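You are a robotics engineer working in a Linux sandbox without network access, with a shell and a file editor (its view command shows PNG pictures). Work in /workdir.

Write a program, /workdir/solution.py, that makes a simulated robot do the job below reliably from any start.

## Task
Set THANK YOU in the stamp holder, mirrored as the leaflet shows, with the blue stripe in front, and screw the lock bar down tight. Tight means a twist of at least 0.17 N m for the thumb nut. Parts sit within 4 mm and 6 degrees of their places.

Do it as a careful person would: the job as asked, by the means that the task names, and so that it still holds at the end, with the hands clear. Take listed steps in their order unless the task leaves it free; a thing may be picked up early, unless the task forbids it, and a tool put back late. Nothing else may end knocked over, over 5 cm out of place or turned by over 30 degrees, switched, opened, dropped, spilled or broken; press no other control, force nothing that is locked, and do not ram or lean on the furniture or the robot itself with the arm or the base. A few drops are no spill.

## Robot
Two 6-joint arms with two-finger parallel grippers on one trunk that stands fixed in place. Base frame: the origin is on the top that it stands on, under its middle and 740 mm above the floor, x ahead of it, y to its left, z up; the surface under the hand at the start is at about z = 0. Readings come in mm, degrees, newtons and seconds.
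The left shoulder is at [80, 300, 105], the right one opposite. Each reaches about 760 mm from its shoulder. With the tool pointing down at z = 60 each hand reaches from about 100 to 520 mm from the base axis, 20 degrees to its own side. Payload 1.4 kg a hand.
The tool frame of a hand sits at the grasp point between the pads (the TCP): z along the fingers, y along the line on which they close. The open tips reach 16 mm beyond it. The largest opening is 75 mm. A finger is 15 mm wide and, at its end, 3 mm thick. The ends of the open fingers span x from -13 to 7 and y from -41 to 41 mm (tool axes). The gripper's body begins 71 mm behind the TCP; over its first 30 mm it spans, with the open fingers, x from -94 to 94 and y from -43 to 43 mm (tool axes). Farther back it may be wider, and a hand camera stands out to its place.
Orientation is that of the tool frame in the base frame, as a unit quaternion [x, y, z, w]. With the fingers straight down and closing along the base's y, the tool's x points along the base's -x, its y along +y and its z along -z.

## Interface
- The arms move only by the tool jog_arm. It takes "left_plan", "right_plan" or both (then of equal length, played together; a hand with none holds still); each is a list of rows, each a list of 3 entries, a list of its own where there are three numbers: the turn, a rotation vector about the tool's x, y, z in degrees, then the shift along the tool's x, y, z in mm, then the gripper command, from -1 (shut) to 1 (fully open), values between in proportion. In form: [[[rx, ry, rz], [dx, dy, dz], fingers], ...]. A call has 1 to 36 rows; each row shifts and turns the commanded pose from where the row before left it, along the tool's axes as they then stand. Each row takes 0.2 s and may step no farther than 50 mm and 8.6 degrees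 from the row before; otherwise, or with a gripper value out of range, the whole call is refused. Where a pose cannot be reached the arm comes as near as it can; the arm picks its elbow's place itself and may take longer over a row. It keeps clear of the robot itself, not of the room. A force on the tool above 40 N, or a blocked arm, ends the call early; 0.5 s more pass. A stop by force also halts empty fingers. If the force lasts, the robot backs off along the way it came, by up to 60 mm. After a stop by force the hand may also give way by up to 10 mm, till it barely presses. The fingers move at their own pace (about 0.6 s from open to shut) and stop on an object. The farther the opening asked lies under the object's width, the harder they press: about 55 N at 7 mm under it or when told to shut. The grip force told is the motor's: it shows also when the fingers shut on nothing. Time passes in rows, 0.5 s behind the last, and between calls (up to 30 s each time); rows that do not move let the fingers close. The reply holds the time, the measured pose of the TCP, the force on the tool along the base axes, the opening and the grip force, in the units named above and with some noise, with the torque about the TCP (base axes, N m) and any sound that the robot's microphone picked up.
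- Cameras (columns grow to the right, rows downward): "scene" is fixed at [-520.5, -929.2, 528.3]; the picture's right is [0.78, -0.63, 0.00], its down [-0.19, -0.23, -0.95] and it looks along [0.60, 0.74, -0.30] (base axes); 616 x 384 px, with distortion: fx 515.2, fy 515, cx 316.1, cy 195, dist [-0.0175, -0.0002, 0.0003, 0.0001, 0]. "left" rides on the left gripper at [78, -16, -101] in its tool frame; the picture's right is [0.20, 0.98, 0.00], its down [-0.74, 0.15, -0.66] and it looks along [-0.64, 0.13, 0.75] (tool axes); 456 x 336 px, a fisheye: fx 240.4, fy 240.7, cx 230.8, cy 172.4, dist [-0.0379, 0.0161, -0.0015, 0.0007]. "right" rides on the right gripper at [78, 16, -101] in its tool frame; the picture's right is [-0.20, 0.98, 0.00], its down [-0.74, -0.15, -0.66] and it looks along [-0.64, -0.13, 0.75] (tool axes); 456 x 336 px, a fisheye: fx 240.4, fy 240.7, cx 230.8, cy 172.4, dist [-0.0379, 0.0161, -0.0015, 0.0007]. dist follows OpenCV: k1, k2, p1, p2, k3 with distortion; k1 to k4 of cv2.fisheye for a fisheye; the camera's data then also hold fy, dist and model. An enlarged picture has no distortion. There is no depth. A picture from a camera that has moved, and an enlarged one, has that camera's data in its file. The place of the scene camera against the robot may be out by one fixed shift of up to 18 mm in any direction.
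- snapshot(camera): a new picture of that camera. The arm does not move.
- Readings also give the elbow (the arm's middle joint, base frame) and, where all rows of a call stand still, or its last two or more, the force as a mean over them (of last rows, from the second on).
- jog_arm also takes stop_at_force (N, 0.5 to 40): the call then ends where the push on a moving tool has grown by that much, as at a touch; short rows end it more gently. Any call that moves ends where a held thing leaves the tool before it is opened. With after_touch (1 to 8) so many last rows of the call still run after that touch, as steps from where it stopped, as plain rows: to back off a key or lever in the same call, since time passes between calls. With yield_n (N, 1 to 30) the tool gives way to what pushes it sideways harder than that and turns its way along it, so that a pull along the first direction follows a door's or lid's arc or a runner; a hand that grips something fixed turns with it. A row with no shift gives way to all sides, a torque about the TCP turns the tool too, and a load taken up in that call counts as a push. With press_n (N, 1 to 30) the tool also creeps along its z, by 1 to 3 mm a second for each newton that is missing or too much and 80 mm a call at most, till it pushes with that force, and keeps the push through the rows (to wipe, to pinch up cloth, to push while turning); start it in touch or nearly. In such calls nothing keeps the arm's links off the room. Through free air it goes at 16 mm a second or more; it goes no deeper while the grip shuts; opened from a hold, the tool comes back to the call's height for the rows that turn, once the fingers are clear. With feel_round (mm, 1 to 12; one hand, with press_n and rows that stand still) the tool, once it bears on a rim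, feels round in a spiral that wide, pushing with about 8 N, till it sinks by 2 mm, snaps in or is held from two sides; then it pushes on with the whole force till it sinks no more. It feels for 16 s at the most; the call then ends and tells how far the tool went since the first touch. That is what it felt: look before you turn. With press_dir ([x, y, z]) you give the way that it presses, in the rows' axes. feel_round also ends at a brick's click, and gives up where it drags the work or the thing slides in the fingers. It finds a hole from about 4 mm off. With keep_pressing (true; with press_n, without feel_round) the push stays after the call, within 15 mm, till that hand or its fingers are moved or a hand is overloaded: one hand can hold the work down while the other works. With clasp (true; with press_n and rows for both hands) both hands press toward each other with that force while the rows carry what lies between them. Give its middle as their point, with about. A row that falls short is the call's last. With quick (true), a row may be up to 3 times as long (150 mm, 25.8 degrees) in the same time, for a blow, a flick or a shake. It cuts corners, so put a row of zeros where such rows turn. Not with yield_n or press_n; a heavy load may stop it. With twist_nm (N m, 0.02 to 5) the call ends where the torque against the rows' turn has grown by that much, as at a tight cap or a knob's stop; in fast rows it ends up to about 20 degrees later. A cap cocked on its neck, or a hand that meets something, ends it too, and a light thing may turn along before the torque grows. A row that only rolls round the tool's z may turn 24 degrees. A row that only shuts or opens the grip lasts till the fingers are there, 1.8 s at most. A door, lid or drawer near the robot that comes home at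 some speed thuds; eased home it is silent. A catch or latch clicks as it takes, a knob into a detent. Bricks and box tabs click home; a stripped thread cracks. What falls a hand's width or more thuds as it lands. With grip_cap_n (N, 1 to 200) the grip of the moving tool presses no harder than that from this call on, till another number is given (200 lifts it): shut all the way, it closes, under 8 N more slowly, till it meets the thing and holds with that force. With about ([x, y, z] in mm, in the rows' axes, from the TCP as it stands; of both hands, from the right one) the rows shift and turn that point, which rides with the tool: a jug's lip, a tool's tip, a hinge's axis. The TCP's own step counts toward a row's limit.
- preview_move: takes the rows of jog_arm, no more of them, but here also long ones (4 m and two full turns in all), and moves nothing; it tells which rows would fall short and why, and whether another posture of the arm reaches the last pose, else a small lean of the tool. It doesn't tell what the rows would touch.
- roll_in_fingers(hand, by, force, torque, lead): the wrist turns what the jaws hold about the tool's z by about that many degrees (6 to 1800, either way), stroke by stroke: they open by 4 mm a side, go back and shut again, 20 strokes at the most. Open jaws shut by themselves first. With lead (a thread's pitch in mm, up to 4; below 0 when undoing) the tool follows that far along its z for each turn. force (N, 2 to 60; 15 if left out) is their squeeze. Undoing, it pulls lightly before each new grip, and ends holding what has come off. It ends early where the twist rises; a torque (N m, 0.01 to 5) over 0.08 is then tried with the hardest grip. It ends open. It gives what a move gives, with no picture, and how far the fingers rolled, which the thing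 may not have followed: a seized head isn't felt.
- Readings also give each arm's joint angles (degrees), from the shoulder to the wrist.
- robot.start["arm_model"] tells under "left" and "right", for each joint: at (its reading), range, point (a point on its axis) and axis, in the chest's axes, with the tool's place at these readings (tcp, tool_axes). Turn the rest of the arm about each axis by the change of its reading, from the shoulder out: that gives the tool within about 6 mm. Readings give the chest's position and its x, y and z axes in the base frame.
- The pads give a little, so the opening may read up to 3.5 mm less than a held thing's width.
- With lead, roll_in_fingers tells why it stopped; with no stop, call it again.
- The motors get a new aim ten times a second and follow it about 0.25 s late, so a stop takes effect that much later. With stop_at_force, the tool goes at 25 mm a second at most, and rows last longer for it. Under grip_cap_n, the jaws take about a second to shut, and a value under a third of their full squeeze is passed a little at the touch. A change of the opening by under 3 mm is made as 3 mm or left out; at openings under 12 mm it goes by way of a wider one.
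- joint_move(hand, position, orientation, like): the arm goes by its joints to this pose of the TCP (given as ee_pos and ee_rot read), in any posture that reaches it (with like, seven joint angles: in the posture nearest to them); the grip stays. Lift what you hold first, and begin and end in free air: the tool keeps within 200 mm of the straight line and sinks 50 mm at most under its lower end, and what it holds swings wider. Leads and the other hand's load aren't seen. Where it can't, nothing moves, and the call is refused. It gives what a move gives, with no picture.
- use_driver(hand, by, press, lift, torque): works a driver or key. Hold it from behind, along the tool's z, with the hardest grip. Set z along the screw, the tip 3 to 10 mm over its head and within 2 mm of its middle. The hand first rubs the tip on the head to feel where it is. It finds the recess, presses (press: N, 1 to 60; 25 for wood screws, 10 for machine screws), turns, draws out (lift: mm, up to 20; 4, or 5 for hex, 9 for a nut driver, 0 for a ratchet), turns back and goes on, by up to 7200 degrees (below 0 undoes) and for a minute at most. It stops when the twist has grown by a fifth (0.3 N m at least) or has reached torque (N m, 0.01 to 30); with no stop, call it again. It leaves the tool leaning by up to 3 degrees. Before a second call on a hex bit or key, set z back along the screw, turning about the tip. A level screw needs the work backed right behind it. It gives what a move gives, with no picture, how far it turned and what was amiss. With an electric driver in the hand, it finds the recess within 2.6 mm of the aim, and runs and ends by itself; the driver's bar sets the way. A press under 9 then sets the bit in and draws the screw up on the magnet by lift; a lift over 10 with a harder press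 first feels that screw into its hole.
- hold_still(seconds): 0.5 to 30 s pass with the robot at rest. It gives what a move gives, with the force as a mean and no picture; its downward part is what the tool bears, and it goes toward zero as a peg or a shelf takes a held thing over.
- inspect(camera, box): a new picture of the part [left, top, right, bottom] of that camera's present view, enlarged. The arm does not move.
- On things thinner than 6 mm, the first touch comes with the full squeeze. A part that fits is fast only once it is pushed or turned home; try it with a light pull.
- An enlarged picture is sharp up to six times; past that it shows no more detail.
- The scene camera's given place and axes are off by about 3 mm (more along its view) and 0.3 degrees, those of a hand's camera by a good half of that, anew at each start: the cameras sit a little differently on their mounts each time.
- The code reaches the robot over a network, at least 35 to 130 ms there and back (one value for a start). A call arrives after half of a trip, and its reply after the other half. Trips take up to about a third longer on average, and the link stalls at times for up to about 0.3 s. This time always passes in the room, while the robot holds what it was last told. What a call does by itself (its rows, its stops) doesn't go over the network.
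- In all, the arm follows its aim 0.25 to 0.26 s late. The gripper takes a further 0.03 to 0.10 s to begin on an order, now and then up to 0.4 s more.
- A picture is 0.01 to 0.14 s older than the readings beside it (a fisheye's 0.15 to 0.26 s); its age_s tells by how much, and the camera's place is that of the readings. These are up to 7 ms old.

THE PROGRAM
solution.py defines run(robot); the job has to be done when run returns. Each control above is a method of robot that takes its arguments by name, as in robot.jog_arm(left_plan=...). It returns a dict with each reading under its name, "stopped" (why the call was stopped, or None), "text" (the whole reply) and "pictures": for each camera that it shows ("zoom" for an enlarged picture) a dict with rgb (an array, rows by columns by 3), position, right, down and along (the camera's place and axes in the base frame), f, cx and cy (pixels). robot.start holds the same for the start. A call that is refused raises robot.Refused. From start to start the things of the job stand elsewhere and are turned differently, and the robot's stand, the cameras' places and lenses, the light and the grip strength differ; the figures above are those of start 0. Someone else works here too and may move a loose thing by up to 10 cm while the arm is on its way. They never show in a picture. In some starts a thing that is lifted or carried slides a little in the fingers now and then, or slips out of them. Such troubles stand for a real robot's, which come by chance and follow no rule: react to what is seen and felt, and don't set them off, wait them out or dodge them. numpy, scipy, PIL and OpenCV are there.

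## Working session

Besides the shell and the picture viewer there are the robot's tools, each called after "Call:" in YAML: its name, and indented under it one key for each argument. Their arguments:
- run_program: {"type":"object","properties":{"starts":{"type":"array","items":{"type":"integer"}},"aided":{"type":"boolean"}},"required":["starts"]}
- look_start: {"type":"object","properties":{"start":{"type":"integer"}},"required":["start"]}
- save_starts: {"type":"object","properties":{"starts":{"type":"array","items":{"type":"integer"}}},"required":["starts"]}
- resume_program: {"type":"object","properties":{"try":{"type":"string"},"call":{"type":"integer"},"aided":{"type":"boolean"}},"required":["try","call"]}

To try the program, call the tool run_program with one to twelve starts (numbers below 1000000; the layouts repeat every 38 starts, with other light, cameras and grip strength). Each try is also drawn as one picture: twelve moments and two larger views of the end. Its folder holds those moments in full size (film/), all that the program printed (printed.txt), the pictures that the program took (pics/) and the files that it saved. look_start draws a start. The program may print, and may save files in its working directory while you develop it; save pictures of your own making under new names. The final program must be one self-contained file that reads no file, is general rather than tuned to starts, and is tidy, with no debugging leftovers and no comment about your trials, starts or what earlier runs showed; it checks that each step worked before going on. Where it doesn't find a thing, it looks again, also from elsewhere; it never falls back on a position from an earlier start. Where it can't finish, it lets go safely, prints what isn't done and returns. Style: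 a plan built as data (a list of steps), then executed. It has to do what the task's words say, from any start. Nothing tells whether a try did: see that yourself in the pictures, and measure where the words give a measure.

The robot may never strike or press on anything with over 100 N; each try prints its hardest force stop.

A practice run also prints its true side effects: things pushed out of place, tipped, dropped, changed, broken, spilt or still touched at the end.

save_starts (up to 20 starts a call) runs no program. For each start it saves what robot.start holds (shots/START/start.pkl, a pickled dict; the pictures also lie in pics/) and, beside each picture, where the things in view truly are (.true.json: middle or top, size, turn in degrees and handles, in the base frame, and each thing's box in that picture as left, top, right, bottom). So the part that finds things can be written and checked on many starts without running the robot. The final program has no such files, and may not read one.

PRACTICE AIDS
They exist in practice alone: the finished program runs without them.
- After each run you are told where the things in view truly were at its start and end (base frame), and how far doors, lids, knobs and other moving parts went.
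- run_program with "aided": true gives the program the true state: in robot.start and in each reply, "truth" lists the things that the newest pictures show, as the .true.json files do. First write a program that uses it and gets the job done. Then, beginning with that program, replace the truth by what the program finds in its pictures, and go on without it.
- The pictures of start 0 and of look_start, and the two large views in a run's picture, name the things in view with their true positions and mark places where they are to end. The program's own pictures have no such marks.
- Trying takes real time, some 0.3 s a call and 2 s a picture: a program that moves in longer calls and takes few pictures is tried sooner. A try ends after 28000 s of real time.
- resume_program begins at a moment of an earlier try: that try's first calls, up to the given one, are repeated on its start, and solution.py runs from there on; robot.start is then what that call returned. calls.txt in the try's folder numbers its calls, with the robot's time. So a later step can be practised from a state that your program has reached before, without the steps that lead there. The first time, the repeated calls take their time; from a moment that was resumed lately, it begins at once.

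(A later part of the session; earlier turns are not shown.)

```bash
cd /workdir && wc -l dev/parts/*.py && cat dev/parts/85_job.py
```

```text
  153 dev/parts/10_geometry.py
  236 dev/parts/20_view.py
  164 dev/parts/30_shapes.py
  152 dev/parts/40_find.py
   85 dev/parts/50_calibration.py
  245 dev/parts/60_arm.py
  101 dev/parts/70_table.py
  139 dev/parts/75_plan.py
  165 dev/parts/80_look.py
  406 dev/parts/85_job.py
   50 dev/parts/90_run.py
 1896 total
# ----------------------------------------------------------------- the job

def folded(swing, glance=0):
    """Joint angles of a raised, drawn-in arm; at glance 1 or -1 its camera looks straight down, inward or outward."""
    return np.array([swing, -5, 90 + 7 * abs(glance), 84, 90 - 35 * glance, 90 * glance], float)


PARKED = folded(-35)
SURVEY = [(-35, -1), (0, -1), (35, -1), (65, -1), (35, 1), (0, 1), (-35, 1), (-65, 1)]
STILL = [np.zeros(6)] * 2


class Job:
    """The skills that the plan's steps are made of."""

    def __init__(self, robot):
        self.robot, self.calibration = robot, Calibration()
        self.arms = [Arm(robot, name, self.calibration) for name in SIDES]
        self.table = Table(self.calibration)
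        self.eyes, self.planner = Eyes(self.table), Planner(self.table, self.arms)
        self.arm, self.load, self.surveys = None, None, 0

    @property
    def holder(self):
        return self.calibration.holder

    # Getting about

    def moving_points(self, arm):
        points = hand_points(arm.width)
        return np.vstack([points, apply(self.load.held, body_points(self.load.shape))]) if self.load else points

    def rise(self, arm):
        """Go straight up till the hand and its load are above the parts of the stamp."""
        missing = CLEAR - apply(arm.tool, self.moving_points(arm))[:, 2].min()
        if missing > 0:
            arm.follow([arm.joints_near(shift(z=z) @ arm.tool) for z in np.linspace(0, missing, 5)[1:]], .25)

    def travel(self, arm, goal, then=None):
        """Go to these joint angles by the way that keeps best clear of everything.

        If the tool is to go on to the pose then, there has to be room for it to work there.
        """
        self.use(arm)
        self.rise(arm)
        points = self.moving_points(arm)

        def stops(route, count):
            return [q for a, b in zip([arm.q] + route, route) for q in np.linspace(a, b, count + 1)[1:]]

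        def risk(route):
            bodies = [apply(arm.tool_at(q), points) for q in stops(route, 8)]
            return sum(self.table.chart.crowding(p) + max(CLEAR - 8 - p[:, 2].min(), 0) for p in bodies) + .3 * len(route)

        routes = [[goal]]
        for height in (130, 170, 215):
            with contextlib.suppress(Trouble):
                start, end = arm.raised(arm.tool, height), arm.raised(arm.tool_at(goal), height)
                routes += [[start, end, goal], [start, folded(min(start[0], 45)), folded(min(end[0], 45)), end, goal]]
        work = [] if then is None else [arm.joints_near(then) + size * BREAKAWAY for size in (1.4, -1.4)]
        for route in sorted(routes, key=risk):
            if arm.can_pass(stops(route, 30 // len(route)) + work):
                return arm.follow(route)
        self.planner.failed.append((arm, arm.tool_at(goal)))
        raise Blocked("the robot itself is in the way")

    def use(self, arm):
        """Only one arm works at a time; the other waits folded."""
        if self.arm not in (arm, None):
            self.travel(self.arm, PARKED)
        self.arm = arm

    # Finding the things

    def unfold(self):
        for arm in self.arms:
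            arm.opening = 0
            arm.follow([arm.raised(arm.tool, 170), folded(arm.q[0]), PARKED])

    def survey(self):
        """Look over the whole table from above, from other places each time."""
        self.use(None)
        offset = (0, 17, -12, 8)[self.surveys % 4]
        self.surveys += 1
        views, seen = [], []
        for arm in self.arms:
            arm.opening = 0
            for swing, glance in SURVEY:
                arm.follow([folded(swing + offset, glance)])
                views.append(self.eyes.scan(arm, seen))
            arm.follow([PARKED])
        if not self.eyes.has_holder:
            raise Trouble("no holder to be seen")
        self.table.loose = []
        for camera, shape, sight in seen:
            self.table.note(shape, standing(camera(), shape, sight), sight.score)
        self.table.chart = Chart(views, [(thing.shape, thing.place) for thing in self.table.loose] + [(HOLDER, self.holder)])

    def calibrate(self):
        """Each arm looks at the holder from three sides, which tells how it differs from its readings."""
        for arm in self.arms:
            x, y = self.holder[:2, 3] - arm_foot(arm.side)[:2]
            if np.hypot(x, y) < 560:
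                for roll, z in ((0, 120), (-70, 95), (70, 95)):
                    arm.opening = FULL_OPENING
                    self.travel(arm, arm.joints_near(tool_down(*self.holder[:2, 3], z, np.degrees(np.arctan2(y, x)) + roll)))
                    self.eyes.see_holder(arm, reach=10)

    def locate(self, shape):
        if self.table.likeliest(shape) is None:
            self.survey()
        if self.table.likeliest(shape) is None:
            raise Trouble("it is nowhere to be seen")
        return self.table.likeliest(shape)

    # Taking and setting down

    def approach(self, thing, move):
        """Go above a thing and look; tells whether it lies as the move expects."""
        arm, shape = move.grasp.arm, thing.shape
        self.use(arm)
        arm.opening = move.grasp.width + 16
        tool = move.source @ move.grasp.pose
        self.travel(arm, arm.joints_near(shift(z=CLEAR - 5) @ tool), tool)
        self.table.loose.remove(thing)
        for half in (55, 140):
            found = [other for other in self.eyes.look_over(arm, thing.place[:2, 3], half, shape is BAR) if other.shape is shape]
            for other in found:
                place = min(copies(shape, other.place), key=lambda place: abs(yaw_of(inv(move.source) @ place)))
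                if apart(place, move.source) < 15 and abs(yaw_of(inv(move.source) @ place)) < 16:
                    self.table.forget(place, but=other)
                    move.source = place if shape is not NUT else flat(*place[:2, 3], yaw_of(move.source))
                    return True
        return False

    def take(self, shape, move):
        arm, grasp = move.grasp.arm, move.grasp
        gap = clearance(apply(move.source @ grasp.pose, hand_points(grasp.width + 8)), self.table.obstacles(move.source))
        arm.opening = grasp.width + 8 + 2 * np.clip((gap - 2) / 2, 0, 3)
        arm.slide(shift(z=APPROACH) @ move.source @ grasp.pose, speed=.4)
        place = self.eyes.measure(arm, shape, move.source)
        if place is None:
            raise Trouble("it is not there any more")
        place = flat(*place[:2, 3], yaw_of(move.source if shape is NUT else place))
        tool = place @ grasp.pose
        arm.ease(shift(z=APPROACH - 4) @ tool, shift(z=APPROACH - 5) @ tool, tool, step=4)
        if abs(arm.tool[2, 3] - tool[2, 3]) < 6:
            arm.settle(place, inv(grasp.pose), np.array([3, 3, 3, 1.5, 1.5, 1.5]), 2)
        if abs(arm.miss(place, inv(grasp.pose))[3:]).max() > 4:
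            raise Trouble("the fingers did not get round it")
        arm.grip(0, grip_cap_n=200)
        if not -4 < arm.width - grasp.width < 1.5:
            raise Trouble("the grip missed it")
        held = inv(arm.tool) @ place
        held[1, 3] -= apply(held, (0, 0, shape.grip_height))[1]
        self.table.forget(place)
        self.load = Load(arm, shape, held)

    def let_go(self, gap):
        """Open the fingers by this much on each side, and lift the hand."""
        arm = self.arm
        arm.grip(arm.width + 1 + 2 * gap)
        self.load = None
        self.rise(arm)

    def set_down(self, place):
        load, arm = self.load, self.arm
        self.travel(arm, arm.joints_near(shift(z=CLEAR) @ place @ inv(load.held)), place @ inv(load.held))
        load.look()
        self.eyes.look_over(arm, place[:2, 3], 70)
        if not self.planner.is_free(load.shape, place, self.table.obstacles()):
            raise Trouble("its place on the table is taken")
        arm.follow([arm.joints_near(shift(z=z) @ place @ inv(load.held)) for z in (45, 30, 15)], .3)
        arm.ease(shift(z=-2) @ place @ inv(load.held), step=4)
        if load.place[2, 3] > 4:
            raise Trouble("it did not reach the table")
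        self.table.note(load.shape, flat(*load.place[:2, 3], yaw_of(load.place)), 10)
        self.let_go(5)

    def fetch(self, shape, goals, rise, offset=0.0):
        """Get a thing into a hand so that it can go to one of the goals in the holder; gives that goal."""
        for _ in range(20):
            thing = self.locate(shape)
            move = self.planner.next_move(thing, [self.holder @ goal for goal in goals], rise, offset)
            goal = inv(self.holder) @ move.target
            try:
                if not self.approach(thing, move):
                    continue
                self.take(shape, move)
            except Blocked:
                continue
            except Trouble:
                self.planner.failed.append((move.grasp.arm, move.source @ move.grasp.pose))
                raise
            if move.last:
                return goal
            self.set_down(move.target)
        raise Trouble("it cannot be got hold of")

    # Fitting the parts

    def carrying(self, goal):
        """The pose of the tool that has the load at this place in the holder."""
        return self.holder @ goal @ inv(self.load.held)

    def height(self):
        return self.load.place[2, 3]

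    def aim(self):
        """Look at the load and at the holder under it."""
        load = self.load
        load.look()
        slid = to_vector(inv(load.taken) @ load.held)
        if norm(slid[:3]) > 14 or norm(slid[3:] + np.cross(np.radians(slid[:3]), (0, 0, load.shape.grip_height))) > 6:
            raise Trouble("it has shifted in the fingers")
        self.eyes.see_holder(load.arm, [box(load.shape.low, load.shape.high, load.place)])

    def check_block(self, arm, shape, place):
        """Where a block stands in its pocket, or None if it is not properly in."""
        view = arm.zoom(bounds(shape, self.holder @ place, 12))
        covers = in_camera(view, self.table.fitted_boxes() + self.table.holder_boxes())
        sight = fit_shape(view, shape, inv(view.camera()) @ self.holder @ place, 4, (2, 2, 3, 3, 2, 3), covers, starts=4)
        seen = inv(self.holder) @ standing(view.camera(), shape, sight, FLOOR)
        off = to_vector(inv(place) @ seen)
        if read_glyph(view, sight.pose)[0] > .7 and abs(off[3]) < 3.2 and abs(off[4]) < 2.2 and abs(off[2]) < 4.5:
            return flat(seen[0, 3], place[1, 3], 0, FLOOR)
        return None

    def set_block(self, name, row, x):
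        """Stand a block in a pocket: down beside its neighbour onto the rib, out to the wall, then down and home."""
        shape, middle = BLOCKS[name], row * (POCKET_INNER + POCKET_OUTER) / 2
        beside = [thing.place[0, 3] for thing in self.table.fitted if thing.place[1, 3] * row > 0]
        neighbour = min(beside, key=lambda other: abs(other - x), default=x + 50)
        away = np.sign(x - neighbour)
        high = neighbour + away * max(abs(x - neighbour), 24)
        low = np.clip(high, -LAST_LANE, LAST_LANE)
        high = high if beside else low
        self.fetch(shape, [shift(x, middle, FLOOR)], 38, 2 * away)
        arm = self.arm

        def at(along, outward, z):
            return self.carrying(shift(along, middle + row * outward, z))

        self.travel(arm, arm.joints_near(at(high, -2.5, CLEAR)))
        for _ in range(4):
            self.aim()
            arm.ease(at(high, -2.5, 51), step=4, fading=3)
            self.aim()
            arm.ease(at(high, -2.5, 48), at(high, -2.5, 27), fading=2)
            if self.height() < 33:
                arm.ease(at(low, -2.5, 26), at(low, -2.5, 25), at(low, -2.5, 16), at(low, 2, 15.5), at(low, 2, 9),
                         at(x + 1.5, 1.5, 9))
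                if self.height() < FLOOR + 3:
                    break
            arm.ease(at(low, -1, 30), at(high, -1, 51), step=4, fading=2)
        else:
            raise Trouble("it does not go in")
        place = shift((inv(self.holder) @ self.load.place)[0, 3], middle, FLOOR)
        self.let_go(6.5)
        self.eyes.see_holder(arm, [box(shape.low, shape.high, self.holder @ place)])
        place = self.check_block(arm, shape, place)
        if place is None:
            raise Trouble("it does not sit in its pocket")
        self.table.fitted.append(Thing(shape, place))

    def thread_on(self, goal, tolerance, sight):
        """Bring the hole or holes of the load over the studs, and feel them onto them; sight takes the aim."""
        arm, load = self.arm, self.load

        def over(height):
            return shift(z=STUD_TOP + height - goal[2, 3]) @ goal

        def is_on():
            arm.ease(self.carrying(over(-9)), step=1.5)
            if self.height() > STUD_TOP - 2.5:
                return False
            load.look()
            foot = apply(inv(self.holder @ goal) @ load.place, corners(load.shape.low, load.shape.high)[::2])
            return foot[:, 2].max() + goal[2, 3] < STUD_TOP - 2 and norm(foot.mean(0)[:2]) < 3

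        self.travel(arm, arm.joints_near(self.carrying(over(CLEAR - STUD_TOP))))
        for _ in range(6):
            sight()
            arm.ease(self.carrying(over(7)), self.carrying(over(6)), self.carrying(over(2)), step=4)
            arm.settle(self.holder @ over(2), load.held, tolerance, 3)
            if is_on():
                return
            with contextlib.suppress(Interrupted):
                arm.jog(STILL, press_n=6, feel_round=3, press_dir=(-arm.tool[2, :3]).tolist())
            arm.aim = None
            if self.height() < STUD_TOP - 2 and is_on():
                return
            arm.ease(shift(z=STUD_TOP + 6 - self.height()) @ arm.tool, self.carrying(over(20)), step=3, fading=1)
        raise Trouble("it does not go on")

    def on_studs(self, arm, shape, place):
        """The pose in the holder of a thing that is on the studs at about this place, or None."""
        view = arm.zoom(bounds(shape, self.holder @ place, 12))
        covers = in_camera(view, self.table.fitted_boxes())
        guess = inv(view.camera()) @ self.holder @ place
        sight = fit_shape(view, shape, guess, 8, (1, 3, .5, 1, 1, 8), covers, starts=6)
        return inv(self.holder) @ view.camera() @ sight.pose if sight.score > .4 else None

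    def set_bar(self):
        goal = self.fetch(BAR, [shift(z=STUD_TOP - 6)], 14)
        self.thread_on(goal, np.array([2, 1, .35, .7, .7, 1.2]), self.aim)
        self.let_go(2)
        self.on_studs(self.arm, BAR, shift(z=RIB_TOP))
        self.table.fitted.append(Thing(BAR, shift(z=RIB_TOP)))

    def set_nut(self, x):
        goal = self.fetch(NUT, [flat(x, 0, yaw, THREAD_TOP) for yaw in (0, -25, 25)], 14)
        arm = self.arm

        def sight():
            arm.follow([arm.joints_near(self.carrying(shift(z=CLEAR - THREAD_TOP) @ goal) @ shift(x=-9))])
            self.aim()
            self.eyes.see_part(arm, STUD, shift(x, 0, STUD_TOP), [box(NUT.low, NUT.high, self.load.place)])

        self.thread_on(goal, np.array([2, 2, 8, .7, .7, 1.2]), sight)
        self.let_go(5)
        place = self.on_studs(arm, NUT, shift(x, 0, THREAD_TOP))
        if place is None or norm(place[:3, 3] - (x, 0, THREAD_TOP)) > 4:
            raise Trouble("it does not sit on its stud")
        self.table.fitted.append(Thing(NUT, shift(x, 0, THREAD_TOP)))

    # Screwing down

    def round_stud(self, nut, yaw, lift=0.0):
        """The pose of the tool that has the pads round a nut; yaw counts from the holder's rib."""
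        return self.holder @ nut.place @ tool_down(0, 0, NUT.grip_height + lift, yaw) @ PAD

    def best_stroke(self, nut):
        """The arm, and the turns at which it begins and ends a stroke, with the fingers clear of the blocks."""
        best = (-np.inf,)
        for arm in self.arms:
            x, y = (self.holder @ nut.place)[:2, 3] - arm_foot(arm.side)[:2]
            yaws = np.degrees(np.arctan2(y, x)) - yaw_of(self.holder) + np.arange(115, -116, -5)
            efforts = np.array([self.planner.effort(arm, self.round_stud(nut, yaw), 12, 34, []) for yaw in yaws])
            aslant = np.maximum(abs(wrap(yaws, 180)) - 25, 0)
            for i, j in itertools.combinations(range(len(yaws)), 2):
                worth = yaws[i] - yaws[j] - 1.5 * (aslant[i] + aslant[j]) - 10 * efforts[i:j + 1].max()
                best = max(best, (worth, arm, yaws[i], yaws[j]), key=lambda option: option[0])
        if best[0] < 0:
            raise Trouble("the nut is out of reach")
        return best[1:]

    def twist(self, arm, nut, start, end, step):
        """Turn the hand clockwise round the stud; gives the torque that it then bears."""
        yaws = np.linspace(start, end, int((start - end) / step) + 2)
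        arm.drag([arm.joints_for(self.round_stud(nut, yaw, (yaw - start) / 360 * PITCH)) for yaw in yaws[1:]])
        return arm.reply[arm.name + "_ft_torque"][2]

    def regrip(self, arm, nut, yaw, force, look):
        """Open the fingers, lift them clear, turn the hand back to yaw and take hold of the nut again."""
        arm.opening = 2 * NUT.radius + 8
        if arm is not self.arm or apart(arm.tool, self.round_stud(nut, yaw)) > 12:
            self.travel(arm, arm.joints_near(self.round_stud(nut, yaw, 30)))
            self.eyes.see_holder(arm)
            look = True
        else:
            arm.grip(arm.opening)
            now = yaw + wrap(yaw_of(arm.tool @ inv(self.round_stud(nut, yaw))) + 135) - 135
            turns = np.linspace(now, yaw, 8)
            arm.follow([arm.joints_near(self.round_stud(nut, now, 15))], .4)
            arm.follow([arm.joints_near(self.round_stud(nut, turn, 15)) for turn in turns], 1)
        if look and not self.eyes.see_part(arm, NUT, nut.place):
            self.eyes.see_holder(arm)
        arm.ease(self.round_stud(nut, yaw, 11), self.round_stud(nut, yaw, 10), self.round_stud(nut, yaw), step=4, fading=5)
        if abs(arm.miss(self.round_stud(nut, yaw))[3:]).max() > 4:
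            raise Trouble("the fingers did not get round the nut")
        arm.grip(0, grip_cap_n=force)
        if not -4 < arm.width - 2 * NUT.radius < 1.5:
            raise Trouble("the grip missed the nut")

    def tighten(self, x):
        """Run a nut down with a light grip, which slips when it seats; then pull it tight with a hard one."""
        nut = next(thing for thing in self.table.fitted if thing.shape is NUT and thing.place[0, 3] == x)
        arm, start, end = self.best_stroke(nut)
        for stroke in range(int(7 * 360 / (start - end)) + 1):
            self.regrip(arm, nut, start, 28, stroke % 2 == 0)
            self.twist(arm, nut, start, end, 8)
            nut.place[2, 3] = max(nut.place[2, 3] - (start - end) / 360 * PITCH, RIB_TOP + BAR.high[2])
        self.regrip(arm, nut, start, 200, True)
        for yaw in np.arange(start, start - 60, -4):
            if self.twist(arm, nut, yaw, yaw - 4, 1) > .9:
                break
        arm.grip(2 * NUT.radius + 8)
        self.rise(arm)

    def finish(self):
        self.use(None)

    def recover(self):
        """Get the working hand free and clear, setting down what it holds."""
        arm = self.arm
        if arm is None:
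            return
        arm.read(self.robot.hold_still(seconds=.5))
        if self.load and not self.load.is_there():
            self.load = None
        if self.load:
            self.set_down(self.planner.spot_for(self.load))
        elif arm.opening == 0:
            self.let_go(4)
        self.rise(arm)
```

```bash
cd /workdir && cat dev/parts/90_run.py dev/parts/80_look.py dev/parts/75_plan.py
```

```text
# ---------------------------------------------------------------- the plan

BACK, FRONT = 1, -1
PLAN = [
    ("raise the arms", Job.unfold),
    ("find the parts", Job.survey),
    ("measure the arms against the holder", Job.calibrate),
    ("set T", Job.set_block, "T", BACK, 41.1),
    ("set H", Job.set_block, "H", BACK, 21.1),
    ("set A", Job.set_block, "A", BACK, 1.1),
    ("set N", Job.set_block, "N", BACK, -18.9),
    ("set K", Job.set_block, "K", BACK, -38.9),
    ("set Y", Job.set_block, "Y", FRONT, 16.0),
    ("set O", Job.set_block, "O", FRONT, -4.0),
    ("set U", Job.set_block, "U", FRONT, -24.0),
    ("set the right heart", Job.set_block, "heart", FRONT, 41.1),
    ("set the left heart", Job.set_block, "heart", FRONT, -38.9),
    ("put the lock bar on", Job.set_bar),
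    ("put the right nut on", Job.set_nut, STUD_X),
    ("put the left nut on", Job.set_nut, -STUD_X),
    ("tighten the right nut", Job.tighten, STUD_X),
    ("tighten the left nut", Job.tighten, -STUD_X),
    ("take the hands away", Job.finish),
]
ATTEMPTS = 4


def carry_out(job, title, skill, *arguments):
    """Try a step till it works; tells whether it did."""
    for _ in range(ATTEMPTS):
        try:
            skill(job, *arguments)
            return True
        except (Trouble, job.robot.Refused) as trouble:
            print(f"{title}: {trouble}")
        for _ in range(ATTEMPTS):
            with contextlib.suppress(Trouble, job.robot.Refused):
                job.recover()
                break
    return False


def run(robot):
    job = Job(robot)
    for done, step in enumerate(PLAN):
        if not carry_out(job, *step):
            print("Not done:", "; ".join(title for title, *_ in PLAN[done:-1]))
            carry_out(job, *PLAN[-1])
            return
    print("THANK YOU is set and the lock bar is tight.")
# ----------------------------------------------------------------- looking

def in_camera(view, boxes):
    to_camera = inv(view.camera())
    return [(to_camera @ place, low, high) for place, low, high in boxes]


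def square(centre, half):
    return corners((*(centre - half), 0), (*(centre + half), Block.relief))


class Load:
    """A thing in the fingers; its pose is kept against the hand's camera."""

    def __init__(self, arm, shape, held):
        self.arm, self.shape, self.taken, self.width = arm, shape, held, arm.width
        self.local = inv(arm.camera_on_tool) @ held
        self.cov = np.diag(np.array([.35, .7, .5, .8, 1.2, .9]) ** 2)

    @property
    def held(self):
        return self.arm.camera_on_tool @ self.local

    @property
    def place(self):
        return self.arm.tool @ self.held

    def is_there(self):
        return self.arm.width > self.width - 6

    def look(self):
        """Measure how it sits in the fingers."""
        arm, shape = self.arm, self.shape
        if not self.is_there():
            raise Trouble("it slipped out")
        view = arm.zoom(bounds(shape, self.place, 10))
        view.hand = view.hand_mask(0, -3)
        fingers = [box((-20, side * (arm.width / 2 - .4), -30), (8, side * (arm.width / 2 + 9), 16.5), view.tool)
                   for side in (-1, 1)]
        across = abs(self.held[1, :3])
        spread = np.r_[1.5 + 2.5 * across, 3 - across]
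        sight = fit_shape(view, shape, self.local, 4, spread, fingers, starts=4)
        if sight.score < .42:
            sight = max(sight, fit_shape(view, shape, self.local, 10, 2.5 * spread, fingers, starts=8), key=lambda s: s.score)
        if sight.score < .3:
            raise Trouble("it has shifted in the fingers")
        change = to_vector(inv(self.local) @ sight.pose)
        if change @ np.linalg.solve(self.cov + sight.cov, change) > 20:
            self.cov += np.diag(np.r_[.3 + 6 * across, 4 - 3.7 * across] ** 2)
        gain = self.cov @ np.linalg.inv(self.cov + sight.cov)
        self.local = self.local @ from_vector(gain @ change)
        self.cov += np.diag(np.r_[.05 + .15 * across, .1 - .05 * across] ** 2) - gain @ self.cov


class Eyes:
    """Looks through the hands' cameras, and keeps the table and the calibration up to date."""

    def __init__(self, table):
        self.table, self.calibration, self.has_holder = table, table.calibration, False

    def find_holder(self, arm, view, centre, half):
        """Look for the holder by its stripe."""
        guesses = holder_guesses(view, centre, half)
        for pair in zip(guesses[::2], guesses[1::2]):
            close = arm.zoom(np.vstack([bounds(HOLDER, guess, 10) for guess in pair]))
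            if close is None:
                continue
            to_camera = inv(close.camera())
            sights = [fit_shape(close, HOLDER, to_camera @ guess, 12, (4, 4, 4, 10, 10, 20),
                                [box(t.shape.low, t.shape.high, to_camera @ guess @ t.place) for t in self.table.fitted], 3)
                      for guess in pair]
            sight = max(sights, key=lambda s: s.score)
            if sight.score < .42 or sight.shown < .3:
                continue
            if self.has_holder and self.calibration.observe(close, sight, 6, ITSELF) is not None:
                return True
            before = self.calibration.mean.copy(), self.calibration.cov.copy()
            self.calibration.reset_holder(close.camera() @ sight.pose)
            if self.calibration.observe(close, sight, 6, ITSELF) is not None:
                self.has_holder = True
                return True
            self.calibration.mean, self.calibration.cov = before
        return False

    def see_holder(self, arm, covers=(), reach=5):
        """Measure the hand's place against the holder."""
        holder = self.calibration.holder
        view = arm.zoom(bounds(HOLDER, holder, 12))
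        if view is not None:
            covers = in_camera(view, list(covers) + self.table.fitted_boxes() + self.table.loose_boxes())
            sight = fit_shape(view, HOLDER, inv(view.camera()) @ holder, reach, (1, 1, 1, 6, 6, 6), covers, starts=2)
            sight.cov /= max(sight.shown, .1) ** 2
            if sight.score > .35 and self.calibration.observe(view, sight, 5, ITSELF) is not None:
                return
            self.calibration.loosen_holder(2, 1)
            if sight.score > .42 and self.calibration.observe(view, sight, 6, ITSELF) is not None:
                return
        if not self.find_holder(arm, arm.snapshot(), holder[:2, 3], 220):
            raise Trouble("the holder is not where it was")

    def see_part(self, arm, shape, part, covers=()):
        """Measure the hand's place against a stud or a nut with this pose in the holder; tells whether it is there."""
        place = self.calibration.holder @ part
        view = arm.zoom(bounds(shape, place, 9))
        if view is None:
            return False
        sight = fit_shape(view, shape, inv(view.camera()) @ place, 4, (.3, .3, .3, 2, 2, 2), in_camera(view, covers), starts=3)
        if sight.score < .55 or sight.shown < .8:
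            return False
        self.calibration.loosen_holder(.7, 0)
        return self.calibration.observe(view, sight, 5, part) is not None

    def see_bars(self, arm, view, centre, half):
        """View and sight of the bar, wherever a dark strip turns out to be it."""
        for guess in bar_guesses(view, centre, half):
            close = arm.zoom(bounds(BAR, guess, 20))
            if close is not None:
                sight = fit_shape(close, BAR, inv(close.camera()) @ guess, 10, (2, 2, 4, 6, 6, 6), starts=2)
                if sight.score > .42 and sight.shown > .5:
                    yield close, BAR, sight

    def see_small_things(self, arm, centre, half):
        view = arm.zoom(square(centre, half))
        return [] if view is None else [(view, *found) for found in small_things_in(view, centre, half + 20)]

    def measure(self, arm, shape, place, reach=5):
        """The exact place of a thing that lies about there, or None."""
        view = arm.zoom(bounds(shape, place, 2 * reach))
        if view is None:
            return None
        covers = in_camera(view, self.table.loose_boxes(place) + self.table.holder_boxes())
        sight = fit_shape(view, shape, inv(view.camera()) @ place, reach, (2, 2, 4, 5, 5, 5), covers, starts=3)
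        return self.calibration.observe(view, sight, 7) if sight.score > .4 else None

    def look_over(self, arm, centre, half, for_bar=False):
        """Note what lies in a square of the table; gives those things."""
        found = self.see_small_things(arm, centre, half)
        if for_bar:
            found += self.see_bars(arm, arm.snapshot(), centre, half + 130)
        things = []
        for view, shape, sight in found:
            place = standing(view.camera(), shape, sight)
            if not self.table.on_holder(place) and self.calibration.observe(view, sight, 7) is not None:
                things.append(self.table.note(shape, standing(view.camera(), shape, sight), 2 * sight.score))
        return things

    def scan(self, arm, seen):
        """Search all that a raised camera shows; adds the camera, shape and sight of what it finds to seen."""
        view = arm.snapshot()
        below = view.camera()[:2, 3]
        self.find_holder(arm, view, below, 400)
        known = [standing(camera(), shape, sight)[:2, 3] for camera, shape, sight in seen]
        spots = [spot for spot in spots_in(view, 360) if sum(norm(spot - place) < 25 for place in known) < 2]
        found = list(self.see_bars(arm, view, below, 420))
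        for _ in range(5):
            if spots:
                group = np.array([spot for spot in spots if abs(spot - spots[0]).max() < 120])
                centre = (group.min(0) + group.max(0)) / 2
                found += self.see_small_things(arm, centre, 125)
                spots = [spot for spot in spots[1:] if abs(spot - centre).max() > 100]
        for close, shape, sight in found:
            if not self.table.on_holder(standing(close.camera(), shape, sight)) and \
                    self.calibration.observe(close, sight, 7) is not None:
                seen.append((close.camera, shape, sight))
        return view
# ---------------------------------------------------------- choosing moves

LEANS = (10, 0, 20, 30, -10, -20)
PAD = shift(1.7, 0, -10)        # from the middle of the pads to the TCP
APPROACH = 25.0                 # the fingers come straight down from this far above a grip
BODY = np.array(list(itertools.product(np.linspace(-94, 94, 9), (-47, -16, 16, 47), (-71, -150))))


def hand_points(opening):
    """Points on the fingers and the body of a hand, in the tool's axes."""
    heights = [16, 9, 2, -10, -30, -50]
    sections = [np.interp(heights, [row[0] for row in FINGER[::-1]], [row[k] for row in FINGER[::-1]]) for k in (1, 2, 3)]
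    return np.vstack([BODY, [[x, side * (opening / 2 + y), z] for z, back, front, thick in zip(heights, *sections)
                             for x in np.linspace(back, front, 4) for y in (0, thick) for side in (-1, 1)]])


def body_points(shape):
    counts = np.ceil((np.array(shape.high) - shape.low) / 12).astype(int) + 1
    return np.array(list(itertools.product(*map(np.linspace, shape.low, shape.high, counts))))


def copies(shape, place):
    """The places that look the same as this one."""
    return [place @ flat(0, 0, turn) for turn in range(0, 360, 360 // shape.turns)]


@dataclass(eq=False)
class Grasp:
    arm: Arm
    pose: np.ndarray        # of the tool, in the thing's axes
    width: float
    effort: float


@dataclass
class Move:
    """Take a thing from source and bring it to target; last tells whether that is its place in the holder."""
    effort: float
    grasp: Grasp
    source: np.ndarray
    target: np.ndarray
    last: bool = False


class Planner:
    """Chooses the arm and the grip for a thing, and a place to set it down where one grip will not do."""
    DETOUR = 6.0

    def __init__(self, table, arms):
        self.table, self.arms, self.failed = table, arms, []

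    def grasps(self, shape, turns, offset=0.0):
        return [Grasp(arm, tool_down(offset, 0, shape.grip_height, turn, lean) @ PAD,
                      2 * shape.high[1 if turn % 180 == 0 else 0], .025 * abs(lean - shape.lean) + .3 * (turn % 180 > 0))
                for arm in self.arms for turn in turns for lean in LEANS]

    def effort(self, arm, tool, rise, opening, boxes):
        """How awkward it is to have the tool at this pose, and rise mm above it."""
        joints = [arm.joints_for(shift(z=z) @ tool) for z in (rise, 0)]
        room = min(map(joint_room, joints))
        if room < 3:
            return np.inf
        points = apply(tool, hand_points(opening))
        failures = sum(other is arm and apart(tool, bad) < 40 and norm(to_vector(inv(tool) @ bad)[:3]) < 14 for other, bad in self.failed)
        return (.1 * max(10 - room, 0) + .08 * max(55 - joints[1][2], 0) + 8 * failures
                + .3 * max(5 - clearance(points, boxes), 0) ** 2 + self.table.chart.crowding(points))

    def options(self, grasps, places, rise, boxes):
        """For each grasp that can be had: the effort at the easiest of these places, and that place."""
        best = {grasp: min(((self.effort(grasp.arm, place @ grasp.pose, rise, grasp.width + 9, boxes), place)
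                            for place in places), key=lambda option: option[0]) for grasp in grasps}
        return {grasp: option for grasp, option in best.items() if option[0] < np.inf}

    @staticmethod
    def join(sources, targets, last=False):
        moves = [Move(grasp.effort + sources[grasp][0] + targets[grasp][0], grasp, sources[grasp][1], targets[grasp][1], last)
                 for grasp in sources if grasp in targets]
        return min(moves, key=lambda move: move.effort, default=None)

    @staticmethod
    def easiest(options, count=3):
        """The few easiest grasps of each arm."""
        ranked = sorted(options, key=lambda grasp: options[grasp][0] + grasp.effort)
        return [grasp for side in SIDES.values() for grasp in [g for g in ranked if g.arm.side == side][:count]]

    def is_free(self, shape, place, boxes):
        points = apply(place, body_points(shape))
        return self.table.chart.height(points, 10).max() < 30 and clearance(points + (0, 0, 10), boxes) > 10

    def free_spots(self, shape, near, boxes):
        """Bare places to set a thing down, each at every turn, beginning with those near a point."""
        grid = np.array(list(itertools.product(np.arange(160, 480, 25), np.arange(-650, 651, 25))), float)
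        ease = np.min([abs(norm(grid - arm_foot(side)[:2], 1) - 340) for side in SIDES.values()], 0)
        taken = []
        for point in grid[np.argsort(norm(grid - near, 1) + 1.5 * ease)]:
            if self.table.chart.height(point, 10) < 30 and all(norm(point - other) > 55 for other in taken):
                places = [flat(*point, yaw) for yaw in range(0, 360 // shape.turns, 30)]
                places = [place for place in places if self.is_free(shape, place, boxes)]
                if places:
                    taken.append(point)
                    yield places

    def next_move(self, thing, goals, rise, offset):
        """The move that takes a thing to one of the goals, or the first of two."""
        shape, boxes = thing.shape, self.table.obstacles(thing.place)
        fitting = self.grasps(shape, (0, 180), offset)
        moving = self.grasps(shape, shape.grips)
        targets = self.options(fitting, goals, rise, self.table.loose_boxes(thing.place))
        if not targets:
            raise Trouble("the holder is out of reach")
        best = self.join(self.options(targets, copies(shape, thing.place), APPROACH, boxes), targets, True)
        if best and best.effort < self.DETOUR:
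            return best
        sources = self.options(moving, copies(shape, thing.place), APPROACH, boxes)
        least = best.effort if best else np.inf
        for places in itertools.islice(self.free_spots(shape, goals[0][:2, 3], boxes), 8):
            for place in places:
                first = self.join(sources, self.options(self.easiest(sources), copies(shape, place), APPROACH, boxes))
                second = first and self.join(self.options(self.easiest(targets), copies(shape, place), APPROACH, boxes), targets)
                if second and first.effort + second.effort + self.DETOUR / 2 < least:
                    best, least = first, first.effort + second.effort + self.DETOUR / 2
            if least < self.DETOUR:
                break
        if best is None:
            raise Trouble("it is out of reach")
        return best

    def spot_for(self, load):
        """A place on the table for what a hand holds."""
        arm, boxes, best = load.arm, self.table.obstacles(), (np.inf, None)
        for places in itertools.islice(self.free_spots(load.shape, arm.tool[:2, 3], boxes), 8):
            for place in itertools.chain(*(copies(load.shape, place) for place in places)):
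                effort = self.effort(arm, place @ inv(load.held), APPROACH, arm.width + 10, boxes)
                best = min(best, (effort, place), key=lambda option: option[0])
            if best[0] < 1:
                break
        if best[1] is None:
            raise Trouble("no room to set it down")
        return best[1]
```

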